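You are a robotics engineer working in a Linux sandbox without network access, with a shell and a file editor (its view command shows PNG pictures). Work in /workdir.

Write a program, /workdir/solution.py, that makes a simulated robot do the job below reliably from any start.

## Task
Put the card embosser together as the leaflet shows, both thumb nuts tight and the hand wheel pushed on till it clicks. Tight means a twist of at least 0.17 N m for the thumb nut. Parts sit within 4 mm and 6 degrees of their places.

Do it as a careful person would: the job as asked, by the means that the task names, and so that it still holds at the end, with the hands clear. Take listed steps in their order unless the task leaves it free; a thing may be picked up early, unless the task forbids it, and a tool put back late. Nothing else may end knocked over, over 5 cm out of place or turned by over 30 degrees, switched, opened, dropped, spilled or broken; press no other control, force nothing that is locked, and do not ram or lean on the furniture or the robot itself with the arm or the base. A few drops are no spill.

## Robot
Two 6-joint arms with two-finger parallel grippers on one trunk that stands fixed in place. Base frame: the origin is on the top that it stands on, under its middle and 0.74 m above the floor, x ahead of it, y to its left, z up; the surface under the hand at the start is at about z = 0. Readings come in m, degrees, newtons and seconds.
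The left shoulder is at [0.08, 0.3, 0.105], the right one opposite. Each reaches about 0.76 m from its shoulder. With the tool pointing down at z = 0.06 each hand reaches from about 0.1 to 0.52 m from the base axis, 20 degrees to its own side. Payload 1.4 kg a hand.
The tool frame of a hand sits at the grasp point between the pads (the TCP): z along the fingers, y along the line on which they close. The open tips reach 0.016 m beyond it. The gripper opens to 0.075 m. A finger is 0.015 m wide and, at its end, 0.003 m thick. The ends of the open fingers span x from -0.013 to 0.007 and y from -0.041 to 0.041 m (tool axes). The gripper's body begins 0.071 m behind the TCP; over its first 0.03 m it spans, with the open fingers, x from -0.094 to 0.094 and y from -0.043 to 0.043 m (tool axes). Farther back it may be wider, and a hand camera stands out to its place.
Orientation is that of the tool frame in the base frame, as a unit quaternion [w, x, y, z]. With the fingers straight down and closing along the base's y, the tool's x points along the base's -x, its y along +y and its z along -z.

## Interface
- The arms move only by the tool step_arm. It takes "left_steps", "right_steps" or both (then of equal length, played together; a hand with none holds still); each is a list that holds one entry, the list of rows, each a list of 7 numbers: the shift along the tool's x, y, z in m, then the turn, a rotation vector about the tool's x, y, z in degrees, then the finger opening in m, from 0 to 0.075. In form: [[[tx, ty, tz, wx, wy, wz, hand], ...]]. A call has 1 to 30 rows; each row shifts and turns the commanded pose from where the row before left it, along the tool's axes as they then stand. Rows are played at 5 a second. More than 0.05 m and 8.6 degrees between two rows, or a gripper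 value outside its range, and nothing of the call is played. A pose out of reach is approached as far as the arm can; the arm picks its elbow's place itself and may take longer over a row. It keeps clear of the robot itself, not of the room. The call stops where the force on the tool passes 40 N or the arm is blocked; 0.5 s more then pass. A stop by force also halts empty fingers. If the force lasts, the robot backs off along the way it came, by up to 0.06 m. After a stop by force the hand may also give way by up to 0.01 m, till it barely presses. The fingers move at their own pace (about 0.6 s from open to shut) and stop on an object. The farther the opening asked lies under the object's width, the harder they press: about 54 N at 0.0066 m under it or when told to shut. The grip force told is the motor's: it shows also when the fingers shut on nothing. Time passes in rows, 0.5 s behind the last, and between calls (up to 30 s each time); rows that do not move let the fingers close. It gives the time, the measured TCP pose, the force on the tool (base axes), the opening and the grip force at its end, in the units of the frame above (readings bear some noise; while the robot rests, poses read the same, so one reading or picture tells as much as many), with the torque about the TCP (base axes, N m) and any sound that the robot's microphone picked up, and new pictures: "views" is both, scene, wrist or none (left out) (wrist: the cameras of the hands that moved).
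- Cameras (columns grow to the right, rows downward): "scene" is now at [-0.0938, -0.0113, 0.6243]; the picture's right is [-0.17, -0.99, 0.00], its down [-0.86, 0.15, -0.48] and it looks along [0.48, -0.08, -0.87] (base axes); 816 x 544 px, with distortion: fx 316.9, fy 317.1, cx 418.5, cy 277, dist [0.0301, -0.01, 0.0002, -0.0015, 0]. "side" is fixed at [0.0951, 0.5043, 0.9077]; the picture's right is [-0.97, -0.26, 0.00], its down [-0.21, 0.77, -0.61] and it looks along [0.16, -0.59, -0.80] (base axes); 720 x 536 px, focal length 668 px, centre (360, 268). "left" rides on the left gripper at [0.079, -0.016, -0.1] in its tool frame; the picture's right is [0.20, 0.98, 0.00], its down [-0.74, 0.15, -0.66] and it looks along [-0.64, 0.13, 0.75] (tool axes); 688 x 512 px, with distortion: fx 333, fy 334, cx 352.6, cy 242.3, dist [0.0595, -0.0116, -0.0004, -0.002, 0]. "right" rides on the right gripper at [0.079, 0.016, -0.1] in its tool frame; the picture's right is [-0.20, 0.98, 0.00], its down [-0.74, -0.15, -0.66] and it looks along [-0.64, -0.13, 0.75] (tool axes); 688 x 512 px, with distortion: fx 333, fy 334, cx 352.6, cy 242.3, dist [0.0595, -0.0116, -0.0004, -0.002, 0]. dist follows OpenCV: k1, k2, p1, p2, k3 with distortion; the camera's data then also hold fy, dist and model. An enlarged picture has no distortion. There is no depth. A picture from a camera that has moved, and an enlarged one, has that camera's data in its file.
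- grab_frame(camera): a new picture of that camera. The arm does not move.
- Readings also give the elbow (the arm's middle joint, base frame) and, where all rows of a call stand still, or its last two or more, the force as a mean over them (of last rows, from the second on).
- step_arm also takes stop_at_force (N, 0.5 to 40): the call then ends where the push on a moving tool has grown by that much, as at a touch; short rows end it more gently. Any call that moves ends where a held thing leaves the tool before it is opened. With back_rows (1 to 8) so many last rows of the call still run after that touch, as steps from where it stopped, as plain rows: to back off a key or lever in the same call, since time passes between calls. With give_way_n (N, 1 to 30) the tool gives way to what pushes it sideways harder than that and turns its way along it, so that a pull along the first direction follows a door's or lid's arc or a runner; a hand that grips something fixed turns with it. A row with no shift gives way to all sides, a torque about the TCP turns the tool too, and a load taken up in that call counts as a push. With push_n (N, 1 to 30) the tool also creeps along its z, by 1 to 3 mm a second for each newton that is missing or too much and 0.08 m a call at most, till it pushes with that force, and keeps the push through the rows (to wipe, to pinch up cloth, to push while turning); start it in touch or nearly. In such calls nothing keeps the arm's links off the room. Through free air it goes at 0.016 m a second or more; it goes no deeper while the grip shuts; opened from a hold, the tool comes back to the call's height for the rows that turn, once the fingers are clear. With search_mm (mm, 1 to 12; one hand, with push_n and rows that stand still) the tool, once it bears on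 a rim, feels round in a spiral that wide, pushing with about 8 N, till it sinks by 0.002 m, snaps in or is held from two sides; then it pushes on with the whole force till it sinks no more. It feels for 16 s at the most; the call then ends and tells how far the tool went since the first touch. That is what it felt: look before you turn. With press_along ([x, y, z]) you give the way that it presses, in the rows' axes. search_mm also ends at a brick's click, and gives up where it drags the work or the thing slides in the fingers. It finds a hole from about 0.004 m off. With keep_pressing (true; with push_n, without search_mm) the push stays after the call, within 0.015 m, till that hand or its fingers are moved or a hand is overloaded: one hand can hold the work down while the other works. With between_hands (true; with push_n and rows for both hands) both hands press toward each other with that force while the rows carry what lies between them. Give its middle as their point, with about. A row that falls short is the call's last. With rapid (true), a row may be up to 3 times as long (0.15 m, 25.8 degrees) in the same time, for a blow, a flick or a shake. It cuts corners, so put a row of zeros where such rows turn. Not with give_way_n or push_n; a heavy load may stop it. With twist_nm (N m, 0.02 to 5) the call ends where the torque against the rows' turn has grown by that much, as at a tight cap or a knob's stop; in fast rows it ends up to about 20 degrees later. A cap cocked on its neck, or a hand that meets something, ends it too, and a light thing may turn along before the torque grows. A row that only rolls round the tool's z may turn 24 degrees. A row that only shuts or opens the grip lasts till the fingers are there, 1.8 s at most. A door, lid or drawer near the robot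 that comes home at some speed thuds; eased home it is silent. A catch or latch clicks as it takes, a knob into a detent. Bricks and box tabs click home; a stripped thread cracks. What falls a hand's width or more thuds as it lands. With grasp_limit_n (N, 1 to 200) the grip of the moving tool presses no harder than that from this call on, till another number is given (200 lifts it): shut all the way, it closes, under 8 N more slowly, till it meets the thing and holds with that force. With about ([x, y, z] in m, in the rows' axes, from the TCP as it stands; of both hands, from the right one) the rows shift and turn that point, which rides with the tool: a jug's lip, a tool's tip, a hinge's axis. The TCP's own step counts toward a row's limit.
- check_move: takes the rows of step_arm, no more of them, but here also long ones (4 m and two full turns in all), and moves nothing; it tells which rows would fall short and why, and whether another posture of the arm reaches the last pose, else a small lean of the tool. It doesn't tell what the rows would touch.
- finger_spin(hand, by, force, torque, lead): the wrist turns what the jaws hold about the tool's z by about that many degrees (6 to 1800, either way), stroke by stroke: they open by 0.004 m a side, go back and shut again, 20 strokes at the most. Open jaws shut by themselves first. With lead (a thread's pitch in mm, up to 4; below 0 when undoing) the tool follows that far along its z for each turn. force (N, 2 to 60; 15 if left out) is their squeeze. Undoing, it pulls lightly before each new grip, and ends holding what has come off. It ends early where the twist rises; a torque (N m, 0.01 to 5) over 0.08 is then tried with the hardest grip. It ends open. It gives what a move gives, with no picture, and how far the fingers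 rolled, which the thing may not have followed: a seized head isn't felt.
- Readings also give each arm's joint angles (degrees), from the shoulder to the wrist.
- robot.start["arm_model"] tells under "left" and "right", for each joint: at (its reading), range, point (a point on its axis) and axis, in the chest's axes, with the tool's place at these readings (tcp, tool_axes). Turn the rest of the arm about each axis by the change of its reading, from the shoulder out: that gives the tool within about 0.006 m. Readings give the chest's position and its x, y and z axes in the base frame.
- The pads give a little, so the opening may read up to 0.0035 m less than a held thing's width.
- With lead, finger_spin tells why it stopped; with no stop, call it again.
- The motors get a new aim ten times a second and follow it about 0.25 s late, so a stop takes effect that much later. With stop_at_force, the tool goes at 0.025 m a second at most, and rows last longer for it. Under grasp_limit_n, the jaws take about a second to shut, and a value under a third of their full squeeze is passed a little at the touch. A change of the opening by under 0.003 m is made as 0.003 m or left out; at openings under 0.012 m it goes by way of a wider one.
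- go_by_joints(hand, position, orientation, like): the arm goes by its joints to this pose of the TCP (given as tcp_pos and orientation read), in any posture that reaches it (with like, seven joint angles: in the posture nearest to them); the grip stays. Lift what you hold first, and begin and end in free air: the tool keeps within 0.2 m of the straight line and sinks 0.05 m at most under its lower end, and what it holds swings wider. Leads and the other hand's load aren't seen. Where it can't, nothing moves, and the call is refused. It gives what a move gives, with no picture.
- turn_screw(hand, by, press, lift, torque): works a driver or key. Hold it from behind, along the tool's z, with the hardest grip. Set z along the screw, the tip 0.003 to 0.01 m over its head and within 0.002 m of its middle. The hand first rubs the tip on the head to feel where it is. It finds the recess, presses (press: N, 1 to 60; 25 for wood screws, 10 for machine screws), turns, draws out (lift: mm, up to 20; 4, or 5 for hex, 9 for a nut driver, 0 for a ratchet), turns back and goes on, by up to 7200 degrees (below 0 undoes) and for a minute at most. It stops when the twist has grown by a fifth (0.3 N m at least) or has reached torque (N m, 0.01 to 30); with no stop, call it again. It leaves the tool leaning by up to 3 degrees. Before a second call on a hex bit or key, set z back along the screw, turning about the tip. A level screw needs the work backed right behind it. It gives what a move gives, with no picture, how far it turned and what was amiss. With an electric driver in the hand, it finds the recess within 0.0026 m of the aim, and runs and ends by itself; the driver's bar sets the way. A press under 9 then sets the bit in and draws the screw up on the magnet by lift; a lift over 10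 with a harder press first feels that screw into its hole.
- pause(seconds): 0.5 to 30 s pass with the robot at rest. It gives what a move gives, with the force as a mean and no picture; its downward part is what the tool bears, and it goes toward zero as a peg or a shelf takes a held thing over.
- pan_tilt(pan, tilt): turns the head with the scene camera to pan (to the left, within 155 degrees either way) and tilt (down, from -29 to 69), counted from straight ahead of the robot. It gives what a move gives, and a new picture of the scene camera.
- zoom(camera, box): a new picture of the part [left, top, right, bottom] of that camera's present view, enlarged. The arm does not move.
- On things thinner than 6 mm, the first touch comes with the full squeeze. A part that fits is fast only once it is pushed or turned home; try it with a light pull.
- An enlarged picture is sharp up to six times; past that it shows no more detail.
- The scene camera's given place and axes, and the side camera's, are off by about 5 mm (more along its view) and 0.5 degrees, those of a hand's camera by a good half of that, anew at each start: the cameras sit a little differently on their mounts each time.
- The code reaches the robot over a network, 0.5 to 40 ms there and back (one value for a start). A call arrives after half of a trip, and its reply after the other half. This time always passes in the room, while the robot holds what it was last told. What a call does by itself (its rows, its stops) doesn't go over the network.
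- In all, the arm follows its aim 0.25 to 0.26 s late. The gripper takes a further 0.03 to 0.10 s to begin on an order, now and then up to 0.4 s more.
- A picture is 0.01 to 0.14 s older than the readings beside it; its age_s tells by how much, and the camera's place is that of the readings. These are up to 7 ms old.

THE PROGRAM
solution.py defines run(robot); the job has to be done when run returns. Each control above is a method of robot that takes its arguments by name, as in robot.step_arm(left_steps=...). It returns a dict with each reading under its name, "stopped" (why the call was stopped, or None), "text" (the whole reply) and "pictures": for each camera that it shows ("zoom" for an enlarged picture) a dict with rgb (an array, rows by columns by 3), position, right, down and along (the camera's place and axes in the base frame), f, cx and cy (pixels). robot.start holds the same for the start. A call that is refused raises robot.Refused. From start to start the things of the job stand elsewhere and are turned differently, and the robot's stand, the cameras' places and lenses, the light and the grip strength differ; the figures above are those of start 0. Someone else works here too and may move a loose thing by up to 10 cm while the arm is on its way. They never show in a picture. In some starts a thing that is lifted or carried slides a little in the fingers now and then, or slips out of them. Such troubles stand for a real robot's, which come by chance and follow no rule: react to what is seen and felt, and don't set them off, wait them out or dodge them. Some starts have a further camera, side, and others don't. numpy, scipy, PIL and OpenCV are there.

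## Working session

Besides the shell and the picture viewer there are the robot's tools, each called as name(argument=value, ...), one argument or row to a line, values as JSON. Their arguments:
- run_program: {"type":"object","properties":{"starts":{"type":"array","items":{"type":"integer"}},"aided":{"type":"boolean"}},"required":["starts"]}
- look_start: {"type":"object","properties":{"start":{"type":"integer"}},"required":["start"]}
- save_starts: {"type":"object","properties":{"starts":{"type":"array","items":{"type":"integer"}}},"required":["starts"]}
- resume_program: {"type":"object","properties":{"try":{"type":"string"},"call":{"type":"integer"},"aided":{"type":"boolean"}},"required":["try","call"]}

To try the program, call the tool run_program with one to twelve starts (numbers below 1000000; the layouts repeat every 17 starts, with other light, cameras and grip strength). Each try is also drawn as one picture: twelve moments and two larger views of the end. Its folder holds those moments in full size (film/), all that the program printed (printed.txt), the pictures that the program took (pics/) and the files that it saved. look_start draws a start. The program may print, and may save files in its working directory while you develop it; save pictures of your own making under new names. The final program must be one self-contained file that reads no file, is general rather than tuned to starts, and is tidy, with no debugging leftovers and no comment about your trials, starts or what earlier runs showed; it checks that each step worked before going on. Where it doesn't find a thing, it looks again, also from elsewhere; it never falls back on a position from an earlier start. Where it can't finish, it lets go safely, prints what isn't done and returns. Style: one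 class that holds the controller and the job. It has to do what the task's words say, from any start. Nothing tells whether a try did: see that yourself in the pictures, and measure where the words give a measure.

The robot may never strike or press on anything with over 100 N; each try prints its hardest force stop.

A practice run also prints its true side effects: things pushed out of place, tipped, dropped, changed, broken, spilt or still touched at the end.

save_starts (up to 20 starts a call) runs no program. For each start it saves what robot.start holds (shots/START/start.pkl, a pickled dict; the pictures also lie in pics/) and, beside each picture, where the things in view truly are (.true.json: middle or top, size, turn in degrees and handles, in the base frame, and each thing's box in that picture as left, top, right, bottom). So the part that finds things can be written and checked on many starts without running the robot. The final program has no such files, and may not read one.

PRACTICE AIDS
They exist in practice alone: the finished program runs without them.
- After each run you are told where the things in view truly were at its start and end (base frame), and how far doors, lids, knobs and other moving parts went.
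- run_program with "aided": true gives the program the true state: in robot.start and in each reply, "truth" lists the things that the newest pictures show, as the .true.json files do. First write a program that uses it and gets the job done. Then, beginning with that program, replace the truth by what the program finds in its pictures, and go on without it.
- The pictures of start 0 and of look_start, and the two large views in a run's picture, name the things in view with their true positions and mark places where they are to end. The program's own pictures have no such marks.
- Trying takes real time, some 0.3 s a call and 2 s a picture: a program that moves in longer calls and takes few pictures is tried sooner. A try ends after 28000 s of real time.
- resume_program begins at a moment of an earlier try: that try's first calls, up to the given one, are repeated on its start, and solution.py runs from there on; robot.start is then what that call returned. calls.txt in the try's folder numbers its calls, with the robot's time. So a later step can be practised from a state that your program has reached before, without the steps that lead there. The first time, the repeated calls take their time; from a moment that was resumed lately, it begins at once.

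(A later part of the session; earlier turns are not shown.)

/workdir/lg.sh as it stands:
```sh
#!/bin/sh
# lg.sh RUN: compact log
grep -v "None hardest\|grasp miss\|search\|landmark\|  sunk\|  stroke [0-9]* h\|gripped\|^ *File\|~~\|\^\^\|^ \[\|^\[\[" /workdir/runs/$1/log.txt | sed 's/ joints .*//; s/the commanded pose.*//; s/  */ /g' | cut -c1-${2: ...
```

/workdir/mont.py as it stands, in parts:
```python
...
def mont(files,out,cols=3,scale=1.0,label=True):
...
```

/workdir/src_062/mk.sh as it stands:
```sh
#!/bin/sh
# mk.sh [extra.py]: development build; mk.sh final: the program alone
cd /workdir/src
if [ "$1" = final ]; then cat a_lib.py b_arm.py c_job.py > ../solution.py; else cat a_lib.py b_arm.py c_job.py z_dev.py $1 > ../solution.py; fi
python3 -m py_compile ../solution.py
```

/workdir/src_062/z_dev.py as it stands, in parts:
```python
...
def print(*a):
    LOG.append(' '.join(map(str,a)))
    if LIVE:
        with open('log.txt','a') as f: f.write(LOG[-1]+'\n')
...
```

```bash
cd /workdir && python3 - <<'E'
import glob
for d in sorted(glob.glob('runs/062_start*')):
    out=[]
    for l in open(d+'/log.txt'):
        if 'TIGHT' in l:
            v=[(float(a.split('/')[0]),int(a.split('/')[1])) for a in l.split()[3:]]
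            v=[(m,y if y<180 else y-360) for m,y in v]
            out.append('<=1deg %.2f  <=2deg %.2f'%(max(m for m,y in v if y<=1),max(m for m,y in v if y<=2)))
    print(d[-3:],' | '.join(out))
E
./lg.sh 062_start209 140 | grep -B4 -A6 "left the tool" | head -14; echo; ./lg.sh 062_start215 120 | grep -B32 "won't go" | cut -c1-100; ls runs/062_start206/film
```

```text
204 <=1deg 0.38  <=2deg 0.45 | <=1deg 0.42  <=2deg 0.53
205 <=1deg 0.44  <=2deg 0.56 | <=1deg 0.59  <=2deg 0.64
206 <=1deg 0.41  <=2deg 0.52 | <=1deg 0.58  <=2deg 0.65
207 <=1deg 0.39  <=2deg 0.39 | <=1deg 0.65  <=2deg 0.65
209 <=1deg 0.35  <=2deg 0.35 | <=1deg 0.40  <=2deg 0.50
212 <=1deg 0.11  <=2deg 0.41 | <=1deg 0.51  <=2deg 0.51
213 <=1deg 0.47  <=2deg 0.58 | <=1deg 0.61  <=2deg 0.72
215 <=1deg 0.38  <=2deg 0.49 | <=1deg 0.64  <=2deg 0.66
218 <=1deg 0.27  <=2deg 0.39 | <=1deg 0.31  <=2deg 0.32
219 <=1deg 0.43  <=2deg 0.49 | <=1deg 0.40  <=2deg 0.48
 YAW 32 turned 28 True -27.0
 ! 654 step_arm None right hand out of reach, approached as far as the arm can: row 1 (row 1: the arm can't take that pose from this posture
 ! 655 grab_frame None taken
 YAW 45 turned 117 False -32.0
 ! 659 step_arm stopped in row 24 (right hand): the held thing left the tool; 
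 stopped after 123 [-0.02, 0.0, 0.01]
 moored [-0.04 -0.01 0. 0.01 0.12 -0. ]
 ! 662 grab_frame None taken
 YAW 45 turned 123 True -32.0
 final 0.3581338836747272
== call 666 t 1772 real 1128 hand wheel

 line up 472 height 6.5 off [0.12 0.27 0.32]
 shaken 1.2 in 0.6
 shaken 1.7 in 0.6
 seen in 0.2
 gauge -2.1 aside 6.9
 line up 492 height 4.7 off [-0.56 1.11 0.24]
 line up 495 height 2.5 off [ 0.37 -0.53 0.14]
 shaken 1.2 in 0.5
 shaken 1.7 in 0.5
 seen in 0.1
 gauge -0.6 aside 8.0
 line up 515 height 3.5 off [-1.63 1.58 0.26]
 line up 518 height 1.5 off [-0.2 -1.08 0.14]
 line up 521 height 3.2 off [ 0.36 -0.8 0.18]
 line up 524 height 5.9 off [-0.34 0.21 0.32]
 shaken 1.2 in 0.7
 shaken 1.7 in 0.6
 seen in -0.5
 gauge -0.9 aside 7.7
 line up 544 height 6.5 off [-0.71 2.17 0.35]
 line up 547 height 5.7 off [-0.35 0.8 0.28]
 line up 550 height 3.3 off [ 1.13 -1.08 0.18]
 line up 553 height 2.8 off [ 0.25 -0.37 0.15]
 shaken 1.2 in 0.3
 shaken 1.7 in 0.3
 seen in -0.1
 gauge -0.5 aside 7.4
 line up 573 height 6.9 off [-1.41 2.44 0.4 ]
 line up 576 height 4.2 off [-0.52 -0.34 0.21]
 shaken 1.2 in 0.6
 shaken 1.7 in 0.5
 seen in -0.2
Trouble: the thumb nut won't go in.
00_0s.png
01_78s.png
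02_128s.png
03_209s.png
04_332s.png
05_473s.png
06_765s.png
07_1006s.png
08_1249s.png
09_1537s.png
10_1801s.png
11_2177s.png
```

View /workdir/runs/062_start206/film.png

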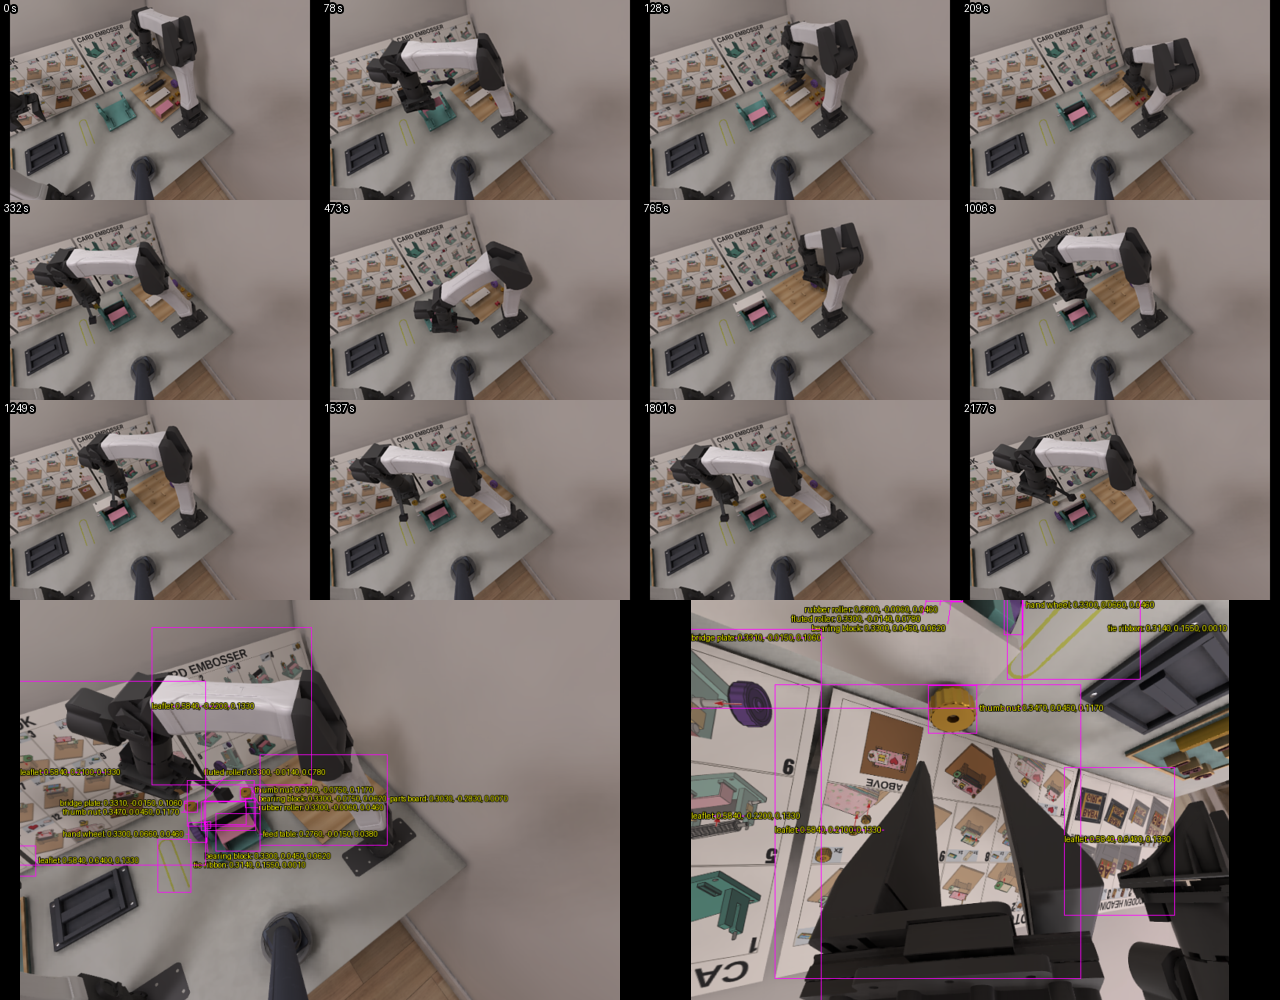

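```bash
cd /workdir && ./mk.sh final && awk 'length>120{print FNR": "length}' solution.py; grep -n "DEV\|open(\|pickle\|truth" solution.py; python3 -m pyflakes solution.py 2>&1 | head; diff <(cat src_061/a_lib.py src_061/b_arm.py src_061/c_job.py | grep -v '#DEV$') solution.py; md5sum solution.py
```

```text
python3.13: No module named pyflakes
6a7
> from functools import partial
701a703
> YAWS = (0, 30, 60, -30, 90, 120, -60, 150, -90, 180, -120, -150)  # for a set-down there, the handier ones first
845c847
<             except self.robot.Refused as refusal:
---
>             except self.robot.Refused:
1216a1219,1220
>         if found and not part.spin.any():
>             part.pose = likest(part, part.pose, self.site)
1277,1278c1281,1283
<     def ease_set_down(self, part, spot, lie, grip):
<         """How easily the part is stood on a spot, in a way of lying or near enough to fall into it."""
---
>     def ease_set_down(self, part, spot, lie, grip, twin):
>         """How easily the part is stood on a spot, in a way of lying or near enough to fall into it.
>         One that is gripped as its half-turned twin had best stay the same way round."""
1281a1287
>         half = 180 if twin[1, 1] < 0 and not part.spin[2] else 0
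1287,1288c1293,1294
<         return self.easiest([spot @ turn(Z, yaw) @ attitude for attitude in attitudes
<                              for yaw in sorted(range(-180, 180, 30), key=abs)], ease_with)
---
>         return self.easiest([spot @ turn(Z, yaw + half) @ attitude for attitude in attitudes
>                              for yaw in YAWS], ease_with)
1311c1317
<                 onward, there = ease_there(grip.tool)
---
>                 onward, there = ease_there(grip.tool, twin)
1676c1682
<             plan = self.choose_grip(part, part.pose, lambda grip: self.ease_set_down(part, spot, lie, grip), kind.spare)
---
>             plan = self.choose_grip(part, part.pose, partial(self.ease_set_down, part, spot, lie), kind.spare)
1684c1690
<         return self.choose_grip(lying, at, lambda grip: self.ease_seated(part, grip))
---
>         return self.choose_grip(lying, at, lambda grip, _: self.ease_seated(part, grip))
46b94951654218d74c91d7c6b7d3c7d0  solution.py
```

run_program(
  starts=[220,221,222,223,224,225,226,228,229,232,234,235],
)

```text
start 220: the program ran to its end; ended at 1864 s after 649 calls; force stops 0; side effects: none; picture: runs/063_start220/film.png
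truly, at the start (base frame, m): rubber roller middle [0.413, -0.316, 0.022], turned -179.0 degrees; fluted roller middle [0.476, -0.325, 0.022], turned -179.0 degrees; pressure block middle [0.241, -0.336, 0.015], turned -89.0 degrees; bearing block middle [0.289, -0.38, 0.016], turned -89.0 degrees; pressure block middle [0.242, -0.381, 0.015], turned -89.0 degrees; bridge plate middle [0.345, -0.282, 0.018], turned -89.0 degrees; feed table middle [0.255, -0.254, 0.03], turned -89.0 degrees; thumb nut middle [0.291, -0.426, 0.013], turned -89.0 degrees; thumb nut middle [0.241, -0.427, 0.013], turned -89.0 degrees; hand wheel middle [0.347, -0.41, 0.032], turned 1.0 degrees; parts board middle [0.364, -0.322, 0.007], turned -89.0 degrees; tie ribbon middle [0.364, 0.105, 0.001]; leaflet middle [0.634, -0.27, 0.133], turned -90.0 degrees; leaflet middle [0.634, 0.16, 0.133], turned -90.0 degrees; leaflet middle [0.634, 0.59, 0.133], turned -90.0 degrees
truly, at the end (base frame, m): rubber roller middle [0.38, -0.056, 0.046], turned 0.0 degrees; fluted roller middle [0.38, -0.067, 0.078], turned -180.0 degrees; pressure block middle [0.38, -0.005, 0.093], turned -90.0 degrees; bearing block middle [0.38, -0.005, 0.062], turned -91.0 degrees; pressure block middle [0.38, -0.125, 0.093], turned -90.0 degrees; bridge plate middle [0.381, -0.065, 0.106], turned -90.0 degrees; feed table middle [0.326, -0.065, 0.038], turned -90.0 degrees; thumb nut middle [0.397, -0.005, 0.117], turned 147.0 degrees; thumb nut middle [0.363, -0.125, 0.117], turned 140.0 degrees; hand wheel middle [0.38, 0.016, 0.046], turned 180.0 degrees; tie ribbon middle [0.364, 0.105, 0.001]; leaflet middle [0.634, 0.59, 0.133], turned -90.0 degrees; parts board middle [0.364, -0.322, 0.007],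 turned -89.0 degrees; leaflet middle [0.634, 0.16, 0.133], turned -90.0 degrees; leaflet middle [0.634, -0.27, 0.133], turned -90.0 degrees
The embosser is together.

start 221: the program ran to its end; ended at 1771 s after 638 calls; force stops 0; side effects: none; picture: runs/063_start221/film.png
truly, at the start (base frame, m): rubber roller middle [0.409, -0.305, 0.022], turned 172.0 degrees; fluted roller middle [0.47, -0.324, 0.022], turned 172.0 degrees; bearing block middle [0.282, -0.304, 0.016], turned -98.0 degrees; pressure block middle [0.236, -0.297, 0.015], turned -98.0 degrees; bearing block middle [0.276, -0.348, 0.016], turned -98.0 degrees; pressure block middle [0.229, -0.341, 0.015], turned -98.0 degrees; bridge plate middle [0.347, -0.261, 0.018], turned -98.0 degrees; feed table middle [0.263, -0.218, 0.03], turned -98.0 degrees; thumb nut middle [0.271, -0.394, 0.013], turned -98.0 degrees; thumb nut middle [0.222, -0.387, 0.013], turned -98.0 degrees; hand wheel middle [0.329, -0.387, 0.032], turned -8.0 degrees; parts board middle [0.359, -0.303, 0.007], turned -98.0 degrees; tie ribbon middle [0.364, 0.105, 0.001]; leaflet middle [0.634, -0.27, 0.133], turned -90.0 degrees; leaflet middle [0.634, 0.16, 0.133], turned -90.0 degrees; leaflet middle [0.634, 0.59, 0.133], turned -90.0 degrees
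truly, at the end (base frame, m): rubber roller middle [0.38, -0.056, 0.046], turned 0.0 degrees; fluted roller middle [0.38, -0.067, 0.078], turned -180.0 degrees; bearing block middle [0.38, -0.125, 0.062], turned -90.0 degrees; pressure block middle [0.38, -0.125, 0.093], turned -90.0 degrees; bearing block middle [0.38, -0.005, 0.062], turned -90.0 degrees; pressure block middle [0.38, -0.005, 0.093], turned -90.0 degrees; bridge plate middle [0.38, -0.065, 0.106], turned -90.0 degrees; feed table middle [0.326, -0.066, 0.038], turned -90.0 degrees; thumb nut middle [0.363, -0.125, 0.117], turned -132.0 degrees; thumb nut middle [0.397, -0.005, 0.117], turned -113.0 degrees; hand wheel middle [0.38, 0.016, 0.046], turned -180.0 degrees; tie ribbon middle [0.364, 0.105, 0.001]; parts board middle [0.36, -0.303, 0.007], turned -98.0 degrees; leaflet middle [0.634, 0.59, 0.133], turned -90.0 degrees; leaflet middle [0.634, 0.16, 0.133], turned -90.0 degrees; leaflet middle [0.634, -0.27, 0.133], turned -90.0 degrees
The embosser is together.

start 222: the program ran to its end; ended at 2235 s after 880 calls; force stops 0; side effects: none; picture: runs/063_start222/film.png
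truly, at the start (base frame, m): rubber roller middle [0.406, -0.261, 0.022], turned -179.0 degrees; fluted roller middle [0.469, -0.27, 0.022], turned -179.0 degrees; bearing block middle [0.281, -0.28, 0.016], turned -89.0 degrees; pressure block middle [0.234, -0.281, 0.015], turned -89.0 degrees; bearing block middle [0.281, -0.325, 0.016], turned -89.0 degrees; pressure block middle [0.234, -0.326, 0.015], turned -89.0 degrees; bridge plate middle [0.338, -0.227, 0.018], turned -89.0 degrees; feed table middle [0.247, -0.199, 0.03], turned -89.0 degrees; thumb nut middle [0.284, -0.371, 0.013], turned -89.0 degrees; thumb nut middle [0.234, -0.372, 0.013], turned -89.0 degrees; hand wheel middle [0.34, -0.355, 0.032], turned 1.0 degrees; parts board middle [0.356, -0.267, 0.007], turned -89.0 degrees; tie ribbon middle [0.364, 0.105, 0.001]; leaflet middle [0.634, -0.27, 0.133], turned -90.0 degrees; leaflet middle [0.634, 0.16, 0.133], turned -90.0 degrees; leaflet middle [0.634, 0.59, 0.133], turned -90.0 degrees
truly, at the end (base frame, m): rubber roller middle [0.38, -0.056, 0.046], turned 180.0 degrees; fluted roller middle [0.38, -0.067, 0.078], turned -180.0 degrees; bearing block middle [0.38, -0.125, 0.062], turned -90.0 degrees; pressure block middle [0.38, -0.125, 0.093], turned -90.0 degrees; bearing block middle [0.38, -0.005, 0.062], turned -90.0 degrees; pressure block middle [0.38, -0.005, 0.093], turned -90.0 degrees; bridge plate middle [0.381, -0.065, 0.106], turned -90.0 degrees; feed table middle [0.326, -0.066, 0.038], turned -90.0 degrees; thumb nut middle [0.363, -0.125, 0.117], turned -122.0 degrees; thumb nut middle [0.397, -0.005, 0.117], turned -19.0 degrees; hand wheel middle [0.38, 0.016, 0.046], turned 180.0 degrees; tie ribbon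 middle [0.364, 0.105, 0.001]; parts board middle [0.357, -0.269, 0.007], turned -89.0 degrees; leaflet middle [0.634, 0.59, 0.133], turned -90.0 degrees; leaflet middle [0.634, 0.16, 0.133], turned -90.0 degrees; leaflet middle [0.634, -0.27, 0.133], turned -90.0 degrees
Trouble: the thumb nut won't go in.
The embosser is together.

start 223: the program ran to its end; ended at 2486 s after 957 calls; force stops 0; side effects: none; picture: runs/063_start223/film.png
truly, at the start (base frame, m): rubber roller middle [0.351, -0.272, 0.022], turned -173.0 degrees; fluted roller middle [0.415, -0.273, 0.022], turned -173.0 degrees; bearing block middle [0.229, -0.305, 0.016], turned -83.0 degrees; pressure block middle [0.182, -0.311, 0.015], turned -83.0 degrees; bearing block middle [0.235, -0.349, 0.016], turned -83.0 degrees; pressure block middle [0.188, -0.355, 0.015], turned -83.0 degrees; bridge plate middle [0.28, -0.246, 0.018], turned -83.0 degrees; feed table middle [0.187, -0.228, 0.03], turned -83.0 degrees; thumb nut middle [0.243, -0.395, 0.013], turned -83.0 degrees; thumb nut middle [0.193, -0.401, 0.013], turned -83.0 degrees; hand wheel middle [0.296, -0.373, 0.032], turned 7.0 degrees; parts board middle [0.303, -0.283, 0.007], turned -83.0 degrees; leaflet middle [0.584, -0.22, 0.133], turned -90.0 degrees; tie ribbon middle [0.314, 0.155, 0.001]; leaflet middle [0.584, 0.21, 0.133], turned -90.0 degrees; leaflet middle [0.584, 0.64, 0.133], turned -90.0 degrees
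truly, at the end (base frame, m): rubber roller middle [0.33, -0.006, 0.046], turned 0.0 degrees; fluted roller middle [0.33, -0.015, 0.078], turned -180.0 degrees; bearing block middle [0.33, 0.045, 0.062], turned -90.0 degrees; pressure block middle [0.33, 0.045, 0.093], turned -90.0 degrees; bearing block middle [0.33, -0.075, 0.062], turned -90.0 degrees; pressure block middle [0.33, -0.075, 0.093], turned -90.0 degrees; bridge plate middle [0.33, -0.014, 0.106], turned -90.0 degrees; feed table middle [0.277, -0.015, 0.038], turned -90.0 degrees; thumb nut middle [0.313, -0.075, 0.117], turned 99.0 degrees; thumb nut middle [0.347, 0.045, 0.117], turned -92.0 degrees; hand wheel middle [0.33, 0.066, 0.046], turned 180.0 degrees; tie ribbon middle [0.314, 0.155, 0.001]; leaflet middle [0.584, 0.21, 0.133], turned -90.0 degrees; leaflet middle [0.584, 0.64, 0.133], turned -90.0 degrees; parts board middle [0.303, -0.283, 0.007], turned -82.0 degrees; leaflet middle [0.584, -0.22, 0.133], turned -90.0 degrees
Trouble: the thumb nut has left the fingers.
Trouble: the thumb nut won't go in.
The embosser is together.

start 224: the program ran to its end; ended at 1833 s after 671 calls; force stops 0; side effects: none; picture: runs/063_start224/film.png
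truly, at the start (base frame, m): rubber roller middle [0.395, -0.267, 0.022], turned -170.0 degrees; fluted roller middle [0.459, -0.266, 0.022], turned -170.0 degrees; bearing block middle [0.275, -0.305, 0.016], turned -80.0 degrees; pressure block middle [0.228, -0.313, 0.015], turned -80.0 degrees; bearing block middle [0.282, -0.349, 0.016], turned -80.0 degrees; pressure block middle [0.236, -0.357, 0.015], turned -80.0 degrees; bridge plate middle [0.323, -0.244, 0.018], turned -80.0 degrees; feed table middle [0.229, -0.229, 0.03], turned -80.0 degrees; thumb nut middle [0.292, -0.394, 0.013], turned -80.0 degrees; thumb nut middle [0.243, -0.403, 0.013], turned -80.0 degrees; hand wheel middle [0.345, -0.37, 0.032], turned 10.0 degrees; parts board middle [0.348, -0.28, 0.007], turned -80.0 degrees; tie ribbon middle [0.364, 0.105, 0.001]; leaflet middle [0.634, -0.27, 0.133], turned -90.0 degrees; leaflet middle [0.634, 0.16, 0.133], turned -90.0 degrees; leaflet middle [0.634, 0.59, 0.133], turned -90.0 degrees
truly, at the end (base frame, m): rubber roller middle [0.38, -0.056, 0.046], turned 0.0 degrees; fluted roller middle [0.38, -0.067, 0.078], turned -180.0 degrees; bearing block middle [0.38, -0.125, 0.062], turned -90.0 degrees; pressure block middle [0.38, -0.005, 0.093], turned -90.0 degrees; bearing block middle [0.38, -0.005, 0.062], turned -90.0 degrees; pressure block middle [0.38, -0.125, 0.093], turned -90.0 degrees; bridge plate middle [0.381, -0.065, 0.106], turned -90.0 degrees; feed table middle [0.326, -0.065, 0.038], turned -90.0 degrees; thumb nut middle [0.363, -0.125, 0.117], turned -111.0 degrees; thumb nut middle [0.397, -0.005, 0.117], turned -99.0 degrees; hand wheel middle [0.38, 0.016, 0.046], turned -180.0 degrees; tie ribbon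 middle [0.364, 0.105, 0.001]; parts board middle [0.347, -0.28, 0.007], turned -80.0 degrees; leaflet middle [0.634, 0.59, 0.133], turned -90.0 degrees; leaflet middle [0.634, 0.16, 0.133], turned -90.0 degrees; leaflet middle [0.634, -0.27, 0.133], turned -90.0 degrees
The embosser is together.

start 225: the program ran to its end; ended at 1861 s after 654 calls; force stops 0; side effects: none; picture: runs/063_start225/film.png
truly, at the start (base frame, m): rubber roller middle [0.392, -0.296, 0.022], turned -168.0 degrees; fluted roller middle [0.455, -0.293, 0.022], turned -168.0 degrees; bearing block middle [0.273, -0.339, 0.016], turned -78.0 degrees; pressure block middle [0.227, -0.348, 0.015], turned -78.0 degrees; bearing block middle [0.282, -0.383, 0.016], turned -78.0 degrees; pressure block middle [0.236, -0.392, 0.015], turned -78.0 degrees; bridge plate middle [0.319, -0.276, 0.018], turned -78.0 degrees; feed table middle [0.224, -0.265, 0.03], turned -78.0 degrees; thumb nut middle [0.293, -0.427, 0.013], turned -78.0 degrees; thumb nut middle [0.244, -0.438, 0.013], turned -78.0 degrees; hand wheel middle [0.345, -0.401, 0.032], turned 12.0 degrees; parts board middle [0.344, -0.311, 0.007], turned -78.0 degrees; tie ribbon middle [0.364, 0.105, 0.001]; leaflet middle [0.634, -0.27, 0.133], turned -90.0 degrees; leaflet middle [0.634, 0.16, 0.133], turned -90.0 degrees; leaflet middle [0.634, 0.59, 0.133], turned -90.0 degrees
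truly, at the end (base frame, m): rubber roller middle [0.38, -0.056, 0.046], turned -180.0 degrees; fluted roller middle [0.38, -0.064, 0.078], turned 180.0 degrees; bearing block middle [0.38, -0.005, 0.062], turned -90.0 degrees; pressure block middle [0.38, -0.005, 0.093], turned -90.0 degrees; bearing block middle [0.38, -0.125, 0.062], turned -90.0 degrees; pressure block middle [0.38, -0.125, 0.093], turned -90.0 degrees; bridge plate middle [0.381, -0.065, 0.106], turned -90.0 degrees; feed table middle [0.326, -0.066, 0.038], turned -90.0 degrees; thumb nut middle [0.363, -0.125, 0.117], turned 13.0 degrees; thumb nut middle [0.397, -0.005, 0.117], turned -53.0 degrees; hand wheel middle [0.38, 0.016, 0.046], turned -180.0 degrees; tie ribbon middle [0.364, 0.105, 0.001]; parts board middle [0.344, -0.311, 0.007], turned -78.0 degrees; leaflet middle [0.634, 0.59, 0.133], turned -90.0 degrees; leaflet middle [0.634, 0.16, 0.133], turned -90.0 degrees; leaflet middle [0.634, -0.27, 0.133], turned -90.0 degrees
The embosser is together.

start 226: the program ran to its end; ended at 2213 s after 837 calls; force stops 0; side effects: none; picture: runs/063_start226/film.png
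truly, at the start (base frame, m): rubber roller middle [0.361, -0.277, 0.022], turned 178.0 degrees; fluted roller middle [0.424, -0.288, 0.022], turned 178.0 degrees; bearing block middle [0.236, -0.29, 0.016], turned -92.0 degrees; pressure block middle [0.189, -0.288, 0.015], turned -92.0 degrees; bearing block middle [0.234, -0.335, 0.016], turned -92.0 degrees; pressure block middle [0.188, -0.333, 0.015], turned -92.0 degrees; bridge plate middle [0.295, -0.24, 0.018], turned -92.0 degrees; feed table middle [0.206, -0.207, 0.03], turned -92.0 degrees; thumb nut middle [0.235, -0.381, 0.013], turned -92.0 degrees; thumb nut middle [0.185, -0.379, 0.013], turned -92.0 degrees; hand wheel middle [0.292, -0.368, 0.032], turned -2.0 degrees; parts board middle [0.312, -0.28, 0.007], turned -92.0 degrees; leaflet middle [0.584, -0.22, 0.133], turned -90.0 degrees; tie ribbon middle [0.314, 0.155, 0.001]; leaflet middle [0.584, 0.21, 0.133], turned -90.0 degrees; leaflet middle [0.584, 0.64, 0.133], turned -90.0 degrees
truly, at the end (base frame, m): rubber roller middle [0.33, -0.006, 0.046], turned 0.0 degrees; fluted roller middle [0.33, -0.014, 0.078], turned 180.0 degrees; bearing block middle [0.33, 0.045, 0.062], turned -90.0 degrees; pressure block middle [0.33, -0.075, 0.093], turned -90.0 degrees; bearing block middle [0.33, -0.075, 0.062], turned -90.0 degrees; pressure block middle [0.33, 0.045, 0.093], turned -90.0 degrees; bridge plate middle [0.33, -0.015, 0.106], turned -90.0 degrees; feed table middle [0.276, -0.015, 0.038], turned -90.0 degrees; thumb nut middle [0.313, -0.075, 0.117], turned 148.0 degrees; thumb nut middle [0.347, 0.045, 0.117], turned -56.0 degrees; hand wheel middle [0.33, 0.066, 0.046], turned 0.0 degrees; tie ribbon middle [0.314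, 0.155, 0.001]; leaflet middle [0.584, 0.21, 0.133], turned -90.0 degrees; leaflet middle [0.584, 0.64, 0.133], turned -90.0 degrees; parts board middle [0.311, -0.28, 0.007], turned -92.0 degrees; leaflet middle [0.584, -0.22, 0.133], turned -90.0 degrees
Trouble: the hand wheel has left the fingers.
Trouble: the hand wheel has left the fingers.
The embosser is together.

start 228: the program ran to its end; ended at 1701 s after 606 calls; force stops 0; side effects: none; picture: runs/063_start228/film.png
truly, at the start (base frame, m): rubber roller middle [0.406, -0.272, 0.022], turned -170.0 degrees; fluted roller middle [0.469, -0.271, 0.022], turned -170.0 degrees; bearing block middle [0.285, -0.31, 0.016], turned -80.0 degrees; pressure block middle [0.239, -0.318, 0.015], turned -80.0 degrees; bearing block middle [0.293, -0.355, 0.016], turned -80.0 degrees; pressure block middle [0.247, -0.363, 0.015], turned -80.0 degrees; bridge plate middle [0.333, -0.249, 0.018], turned -80.0 degrees; feed table middle [0.24, -0.235, 0.03], turned -80.0 degrees; thumb nut middle [0.303, -0.4, 0.013], turned -80.0 degrees; thumb nut middle [0.253, -0.408, 0.013], turned -80.0 degrees; hand wheel middle [0.355, -0.375, 0.032], turned 10.0 degrees; parts board middle [0.358, -0.285, 0.007], turned -80.0 degrees; tie ribbon middle [0.364, 0.105, 0.001]; leaflet middle [0.634, -0.27, 0.133], turned -90.0 degrees; leaflet middle [0.634, 0.16, 0.133], turned -90.0 degrees; leaflet middle [0.634, 0.59, 0.133], turned -90.0 degrees
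truly, at the end (base frame, m): rubber roller middle [0.38, -0.056, 0.046], turned 0.0 degrees; fluted roller middle [0.38, -0.063, 0.078], turned 180.0 degrees; bearing block middle [0.38, -0.125, 0.062], turned -89.0 degrees; pressure block middle [0.38, -0.005, 0.093], turned -90.0 degrees; bearing block middle [0.38, -0.005, 0.062], turned -90.0 degrees; pressure block middle [0.38, -0.125, 0.093], turned -90.0 degrees; bridge plate middle [0.38, -0.065, 0.106], turned -91.0 degrees; feed table middle [0.327, -0.065, 0.038], turned -90.0 degrees; thumb nut middle [0.363, -0.125, 0.117], turned -126.0 degrees; thumb nut middle [0.397, -0.005, 0.117], turned -95.0 degrees; hand wheel middle [0.38, 0.016, 0.046], turned -180.0 degrees; tie ribbon middle [0.364, 0.105, 0.001]; parts board middle [0.358, -0.286, 0.007], turned -80.0 degrees; leaflet middle [0.634, 0.59, 0.133], turned -90.0 degrees; leaflet middle [0.634, -0.27, 0.133], turned -90.0 degrees; leaflet middle [0.634, 0.16, 0.133], turned -90.0 degrees
The embosser is together.

start 229: the program ran to its end; ended at 1825 s after 653 calls; force stops 0; side effects: none; picture: runs/063_start229/film.png
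truly, at the start (base frame, m): rubber roller middle [0.391, -0.275, 0.022], turned -171.0 degrees; fluted roller middle [0.455, -0.275, 0.022], turned -171.0 degrees; bearing block middle [0.27, -0.311, 0.016], turned -81.0 degrees; pressure block middle [0.223, -0.318, 0.015], turned -81.0 degrees; bearing block middle [0.277, -0.356, 0.016], turned -81.0 degrees; pressure block middle [0.23, -0.363, 0.015], turned -81.0 degrees; bridge plate middle [0.319, -0.251, 0.018], turned -81.0 degrees; feed table middle [0.226, -0.235, 0.03], turned -81.0 degrees; thumb nut middle [0.286, -0.401, 0.013], turned -81.0 degrees; thumb nut middle [0.236, -0.409, 0.013], turned -81.0 degrees; hand wheel middle [0.339, -0.377, 0.032], turned 9.0 degrees; parts board middle [0.343, -0.288, 0.007], turned -81.0 degrees; tie ribbon middle [0.364, 0.105, 0.001]; leaflet middle [0.634, -0.27, 0.133], turned -90.0 degrees; leaflet middle [0.634, 0.16, 0.133], turned -90.0 degrees; leaflet middle [0.634, 0.59, 0.133], turned -90.0 degrees
truly, at the end (base frame, m): rubber roller middle [0.38, -0.056, 0.046], turned 180.0 degrees; fluted roller middle [0.38, -0.067, 0.078], turned -180.0 degrees; bearing block middle [0.38, -0.125, 0.062], turned -90.0 degrees; pressure block middle [0.38, -0.005, 0.093], turned -90.0 degrees; bearing block middle [0.38, -0.005, 0.062], turned -90.0 degrees; pressure block middle [0.38, -0.125, 0.093], turned -90.0 degrees; bridge plate middle [0.381, -0.064, 0.106], turned -90.0 degrees; feed table middle [0.326, -0.065, 0.038], turned -90.0 degrees; thumb nut middle [0.397, -0.005, 0.117], turned -90.0 degrees; thumb nut middle [0.363, -0.125, 0.117], turned -127.0 degrees; hand wheel middle [0.38, 0.016, 0.046], turned 180.0 degrees; tie ribbon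 middle [0.364, 0.105, 0.001]; parts board middle [0.343, -0.288, 0.007], turned -81.0 degrees; leaflet middle [0.634, 0.59, 0.133], turned -90.0 degrees; leaflet middle [0.634, 0.16, 0.133], turned -90.0 degrees; leaflet middle [0.634, -0.27, 0.133], turned -90.0 degrees
The embosser is together.

start 232: the program ran to its end; ended at 1891 s after 688 calls; force stops 1, the hardest at 40 N; side effects: none; picture: runs/063_start232/film.png
truly, at the start (base frame, m): rubber roller middle [0.383, -0.305, 0.022], turned 171.0 degrees; fluted roller middle [0.443, -0.325, 0.022], turned 171.0 degrees; bearing block middle [0.257, -0.301, 0.016], turned -99.0 degrees; pressure block middle [0.21, -0.294, 0.015], turned -99.0 degrees; bearing block middle [0.249, -0.346, 0.016], turned -99.0 degrees; pressure block middle [0.203, -0.338, 0.015], turned -99.0 degrees; bridge plate middle [0.322, -0.26, 0.018], turned -99.0 degrees; feed table middle [0.238, -0.215, 0.03], turned -99.0 degrees; thumb nut middle [0.244, -0.391, 0.013], turned -99.0 degrees; thumb nut middle [0.194, -0.383, 0.013], turned -99.0 degrees; hand wheel middle [0.301, -0.386, 0.032], turned -9.0 degrees; parts board middle [0.333, -0.302, 0.007], turned -99.0 degrees; tie ribbon middle [0.364, 0.105, 0.001]; leaflet middle [0.634, -0.27, 0.133], turned -90.0 degrees; leaflet middle [0.634, 0.16, 0.133], turned -90.0 degrees; leaflet middle [0.634, 0.59, 0.133], turned -90.0 degrees
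truly, at the end (base frame, m): rubber roller middle [0.38, -0.056, 0.046], turned 0.0 degrees; fluted roller middle [0.38, -0.063, 0.078], turned 180.0 degrees; bearing block middle [0.38, -0.125, 0.062], turned -90.0 degrees; pressure block middle [0.38, -0.125, 0.093], turned -90.0 degrees; bearing block middle [0.38, -0.005, 0.062], turned -90.0 degrees; pressure block middle [0.38, -0.005, 0.093], turned 90.0 degrees; bridge plate middle [0.38, -0.064, 0.106], turned -90.0 degrees; feed table middle [0.326, -0.065, 0.038], turned -90.0 degrees; thumb nut middle [0.363, -0.125, 0.117], turned -131.0 degrees; thumb nut middle [0.397, -0.005, 0.117], turned -164.0 degrees; hand wheel middle [0.38, 0.016, 0.046], turned 180.0 degrees; tie ribbon middle [0.364, 0.105, 0.001]; parts board middle [0.335, -0.302, 0.007], turned -99.0 degrees; leaflet middle [0.634, 0.59, 0.133], turned -90.0 degrees; leaflet middle [0.634, 0.16, 0.133], turned -90.0 degrees; leaflet middle [0.634, -0.27, 0.133], turned -90.0 degrees
Trouble: the pressure block has left the fingers.
Trouble: the arm has run into something.
The embosser is together.

start 234: the program ran to its end; ended at 1796 s after 649 calls; force stops 0; side effects: none; picture: runs/063_start234/film.png
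truly, at the start (base frame, m): rubber roller middle [0.371, -0.221, 0.022], turned -179.0 degrees; fluted roller middle [0.434, -0.23, 0.022], turned -179.0 degrees; bearing block middle [0.246, -0.239, 0.016], turned -89.0 degrees; pressure block middle [0.199, -0.24, 0.015], turned -89.0 degrees; bearing block middle [0.247, -0.284, 0.016], turned -89.0 degrees; pressure block middle [0.2, -0.285, 0.015], turned -89.0 degrees; bridge plate middle [0.304, -0.187, 0.018], turned -89.0 degrees; feed table middle [0.213, -0.158, 0.03], turned -89.0 degrees; thumb nut middle [0.249, -0.33, 0.013], turned -89.0 degrees; thumb nut middle [0.199, -0.331, 0.013], turned -89.0 degrees; hand wheel middle [0.305, -0.315, 0.032], turned 1.0 degrees; parts board middle [0.322, -0.226, 0.007], turned -89.0 degrees; leaflet middle [0.584, -0.22, 0.133], turned -90.0 degrees; tie ribbon middle [0.314, 0.155, 0.001]; leaflet middle [0.584, 0.21, 0.133], turned -90.0 degrees; leaflet middle [0.584, 0.64, 0.133], turned -90.0 degrees
truly, at the end (base frame, m): rubber roller middle [0.33, -0.006, 0.046], turned 0.0 degrees; fluted roller middle [0.33, -0.014, 0.078], turned 180.0 degrees; bearing block middle [0.33, -0.075, 0.062], turned -90.0 degrees; pressure block middle [0.33, -0.075, 0.093], turned -90.0 degrees; bearing block middle [0.33, 0.045, 0.062], turned -90.0 degrees; pressure block middle [0.33, 0.045, 0.093], turned -90.0 degrees; bridge plate middle [0.331, -0.014, 0.106], turned -90.0 degrees; feed table middle [0.276, -0.015, 0.038], turned -90.0 degrees; thumb nut middle [0.313, -0.075, 0.117], turned -149.0 degrees; thumb nut middle [0.347, 0.045, 0.117], turned -55.0 degrees; hand wheel middle [0.33, 0.066, 0.046], turned 180.0 degrees; tie ribbon middle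 [0.314, 0.155, 0.001]; leaflet middle [0.584, 0.21, 0.133], turned -90.0 degrees; parts board middle [0.322, -0.226, 0.007], turned -89.0 degrees; leaflet middle [0.584, 0.64, 0.133], turned -90.0 degrees; leaflet middle [0.584, -0.22, 0.133], turned -90.0 degrees
The embosser is together.

start 235: the program ran to its end; ended at 2046 s after 758 calls; force stops 0; side effects: none; picture: runs/063_start235/film.png
truly, at the start (base frame, m): rubber roller middle [0.37, -0.283, 0.022], turned -179.0 degrees; fluted roller middle [0.433, -0.291, 0.022], turned -179.0 degrees; bearing block middle [0.245, -0.303, 0.016], turned -89.0 degrees; pressure block middle [0.198, -0.304, 0.015], turned -89.0 degrees; bearing block middle [0.246, -0.348, 0.016], turned -89.0 degrees; pressure block middle [0.199, -0.349, 0.015], turned -89.0 degrees; bridge plate middle [0.302, -0.249, 0.018], turned -89.0 degrees; feed table middle [0.211, -0.222, 0.03], turned -89.0 degrees; thumb nut middle [0.249, -0.394, 0.013], turned -89.0 degrees; thumb nut middle [0.199, -0.395, 0.013], turned -89.0 degrees; hand wheel middle [0.305, -0.377, 0.032], turned 1.0 degrees; parts board middle [0.321, -0.289, 0.007], turned -89.0 degrees; leaflet middle [0.584, -0.22, 0.133], turned -90.0 degrees; tie ribbon middle [0.314, 0.155, 0.001]; leaflet middle [0.584, 0.21, 0.133], turned -90.0 degrees; leaflet middle [0.584, 0.64, 0.133], turned -90.0 degrees
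truly, at the end (base frame, m): rubber roller middle [0.33, -0.006, 0.046], turned 0.0 degrees; fluted roller middle [0.33, -0.014, 0.078], turned 180.0 degrees; bearing block middle [0.33, 0.045, 0.062], turned -90.0 degrees; pressure block middle [0.33, 0.045, 0.093], turned -90.0 degrees; bearing block middle [0.33, -0.075, 0.062], turned -90.0 degrees; pressure block middle [0.33, -0.075, 0.093], turned -90.0 degrees; bridge plate middle [0.331, -0.014, 0.106], turned -90.0 degrees; feed table middle [0.276, -0.015, 0.038], turned -90.0 degrees; thumb nut middle [0.313, -0.075, 0.117], turned 164.0 degrees; thumb nut middle [0.347, 0.045, 0.117], turned -132.0 degrees; hand wheel middle [0.33, 0.066, 0.046], turned -180.0 degrees; tie ribbon middle [0.314, 0.155, 0.001]; leaflet middle [0.584, 0.21, 0.133], turned -90.0 degrees; leaflet middle [0.584, 0.64, 0.133], turned -90.0 degrees; parts board middle [0.321, -0.289, 0.007], turned -89.0 degrees; leaflet middle [0.584, -0.22, 0.133], turned -90.0 degrees
Trouble: the pressure block has left the fingers.
The embosser is together.
```

```bash
cd /workdir; cp -r src src_063; cp solution.py src_063/solution_final.py; cat mont.py | head -20; r=runs/063_start232; cat $r/printed.txt; head -3 $r/calls.txt; grep -vn "step_arm$\|zoom$" $r/calls.txt | head -20; ls $r/pics | grep -v json | tr '\n' ' ' | cut -c1-1500; ls $r/film; ls runs/063_start220/pics | grep -v json | sed -n 18,60p | tr '\n' ' '
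```

```text
import sys,cv2,numpy as np
def mont(files,out,cols=3,scale=1.0,label=True):
    ims=[cv2.imread(f) if isinstance(f,str) else f for f in files]
    ims=[cv2.resize(i,None,fx=scale,fy=scale,interpolation=cv2.INTER_AREA if scale<1 else cv2.INTER_CUBIC) for i in ims]
    h=max(i.shape[0] for i in ims); w=max(i.shape[1] for i in ims)
    rows=(len(ims)+cols-1)//cols
    M=np.zeros((rows*h,cols*w,3),np.uint8)
    for k,i in enumerate(ims):
        r,c=divmod(k,cols); M[r*h:r*h+i.shape[0],c*w:c*w+i.shape[1]]=i
        if label:
            t=files[k].split('/')[-1] if isinstance(files[k],str) else str(k)
            cv2.putText(M,t,(c*w+4,r*h+14),cv2.FONT_HERSHEY_SIMPLEX,0.45,(0,255,255),1)
    cv2.imwrite(out,M)
if __name__=='__main__':
    import os;mont([f for f in sys.argv[4:] if os.path.exists(f)],sys.argv[1],int(sys.argv[2]),float(sys.argv[3]))
Trouble: the pressure block has left the fingers.
Trouble: the arm has run into something.
The embosser is together.
1 1.7 s step_arm
2 2.4 s go_by_joints
3 6.8 s step_arm
2:2 2.4 s go_by_joints
216:216 508.1 s go_by_joints
431:431 1125.6 s go_by_joints
437:437 1138.2 s go_by_joints
468:468 1217.8 s go_by_joints
571:571 1542.5 s go_by_joints
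593:593 1619.8 s go_by_joints
604:604 1659.5 s go_by_joints
611:611 1676.0 s go_by_joints
618:618 1696.8 s go_by_joints
628:628 1717.4 s go_by_joints
634:634 1733.5 s go_by_joints
640:640 1748.2 s go_by_joints
000_left.png 000_right.png 000_scene.png 000_side.png 005_zoom.png 007_zoom.png 010_zoom.png 012_zoom.png 015_zoom.png 017_zoom.png 021_zoom.png 024_zoom.png 027_zoom.png 030_zoom.png 037_zoom.png 041_zoom.png 044_zoom.png 046_zoom.png 049_zoom.png 053_zoom.png 056_zoom.png 059_zoom.png 062_zoom.png 065_zoom.png 067_zoom.png 074_zoom.png 078_zoom.png 081_zoom.png 085_zoom.png 089_zoom.png 092_zoom.png 095_zoom.png 097_zoom.png 104_zoom.png 107_zoom.png 110_zoom.png 112_zoom.png 115_zoom.png 117_zoom.png 119_zoom.png 123_zoom.png 127_zoom.png 129_zoom.png 133_zoom.png 139_zoom.png 142_zoom.png 145_zoom.png 147_zoom.png 149_zoom.png 152_zoom.png 154_zoom.png 156_zoom.png 160_zoom.png 164_zoom.png 166_zoom.png 169_zoom.png 172_zoom.png 174_zoom.png 180_zoom.png 183_zoom.png 185_zoom.png 187_zoom.png 192_zoom.png 194_zoom.png 197_zoom.png 199_zoom.png 202_zoom.png 206_zoom.png 216_zoom.png 218_zoom.png 221_zoom.png 223_zoom.png 229_zoom.png 232_zoom.png 234_zoom.png 236_zoom.png 240_zoom.png 243_zoom.png 246_zoom.png 248_zoom.png 256_zoom.png 258_zoom.png 261_zoom.png 262_zoom.png 265_zoom.png 267_zoom.png 269_zoom.png 270_zoom.png 274_zoom.png 277_zoom.png 279_zoom.png 281_zoom.png 287_zoom.png 290_zoom.png 292_zoom.png 295_zoom.png 297_zoom.png 299_zoom.png 303_zoom.png 305_zoom.png 308_zoom.png 310_zoom.png 316_zoom.png 319_zoom.png 322_zoom.png 324_zoom.png 328_zoom.png 330_zoom.png 332_zoom.png 335_zoom.png 338_zoom.png 340_zoom.png 342_zoom.png 347_zoom.png 348_zoom.png 349
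00_0s.png
01_68s.png
02_129s.png
03_192s.png
04_277s.png
05_438s.png
06_613s.png
07_948s.png
08_1112s.png
09_1316s.png
10_1623s.png
11_1891s.png
047_zoom.png 049_zoom.png 052_zoom.png 056_zoom.png 059_zoom.png 062_zoom.png 065_zoom.png 068_zoom.png 074_zoom.png 078_zoom.png 081_zoom.png 085_zoom.png 089_zoom.png 092_zoom.png 095_zoom.png 097_zoom.png 104_zoom.png 107_zoom.png 110_zoom.png 112_zoom.png 115_zoom.png 117_zoom.png 120_zoom.png 122_zoom.png 125_zoom.png 127_zoom.png 130_zoom.png 132_zoom.png 135_zoom.png 140_zoom.png 142_zoom.png 145_zoom.png 147_zoom.png 153_zoom.png 157_zoom.png 159_zoom.png 162_zoom.png 166_zoom.png 170_zoom.png 172_zoom.png 175_zoom.png 178_zoom.png 183_zoom.png 
```

```bash
cd /workdir && r=runs/063_start232; sed -n 196,222p $r/calls.txt | tr '\n' ';'; python3 mont.py v/m232.png 4 0.5 $r/pics/{194,197,199,202,206,216,218,221}_zoom.png; r=runs/063_start220; python3 mont.py v/m220.png 4 0.5 $r/pics/{095,097,107,112,117,122,127,135}_zoom.png; python3 -c "
from mont import mont
mont(['v/m232.png','v/m220.png'],'v/m.png',1,1.0,False)"
```

```text
196 475.0 s step_arm;197 475.0 s zoom;198 476.6 s step_arm;199 476.6 s zoom;200 481.6 s step_arm;201 481.6 s zoom;202 482.9 s step_arm;203 484.0 s step_arm;204 486.0 s step_arm;205 486.0 s zoom;206 491.7 s step_arm;207 491.7 s zoom;208 492.9 s step_arm;209 494.2 s step_arm;210 494.2 s zoom;211 500.8 s step_arm;212 500.8 s zoom;213 502.0 s step_arm;214 503.6 s step_arm;215 507.4 s step_arm;216 508.1 s go_by_joints;217 508.8 s step_arm;218 509.8 s step_arm;219 511.5 s step_arm;220 511.5 s zoom;221 516.8 s step_arm;222 516.8 s zoom;
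```

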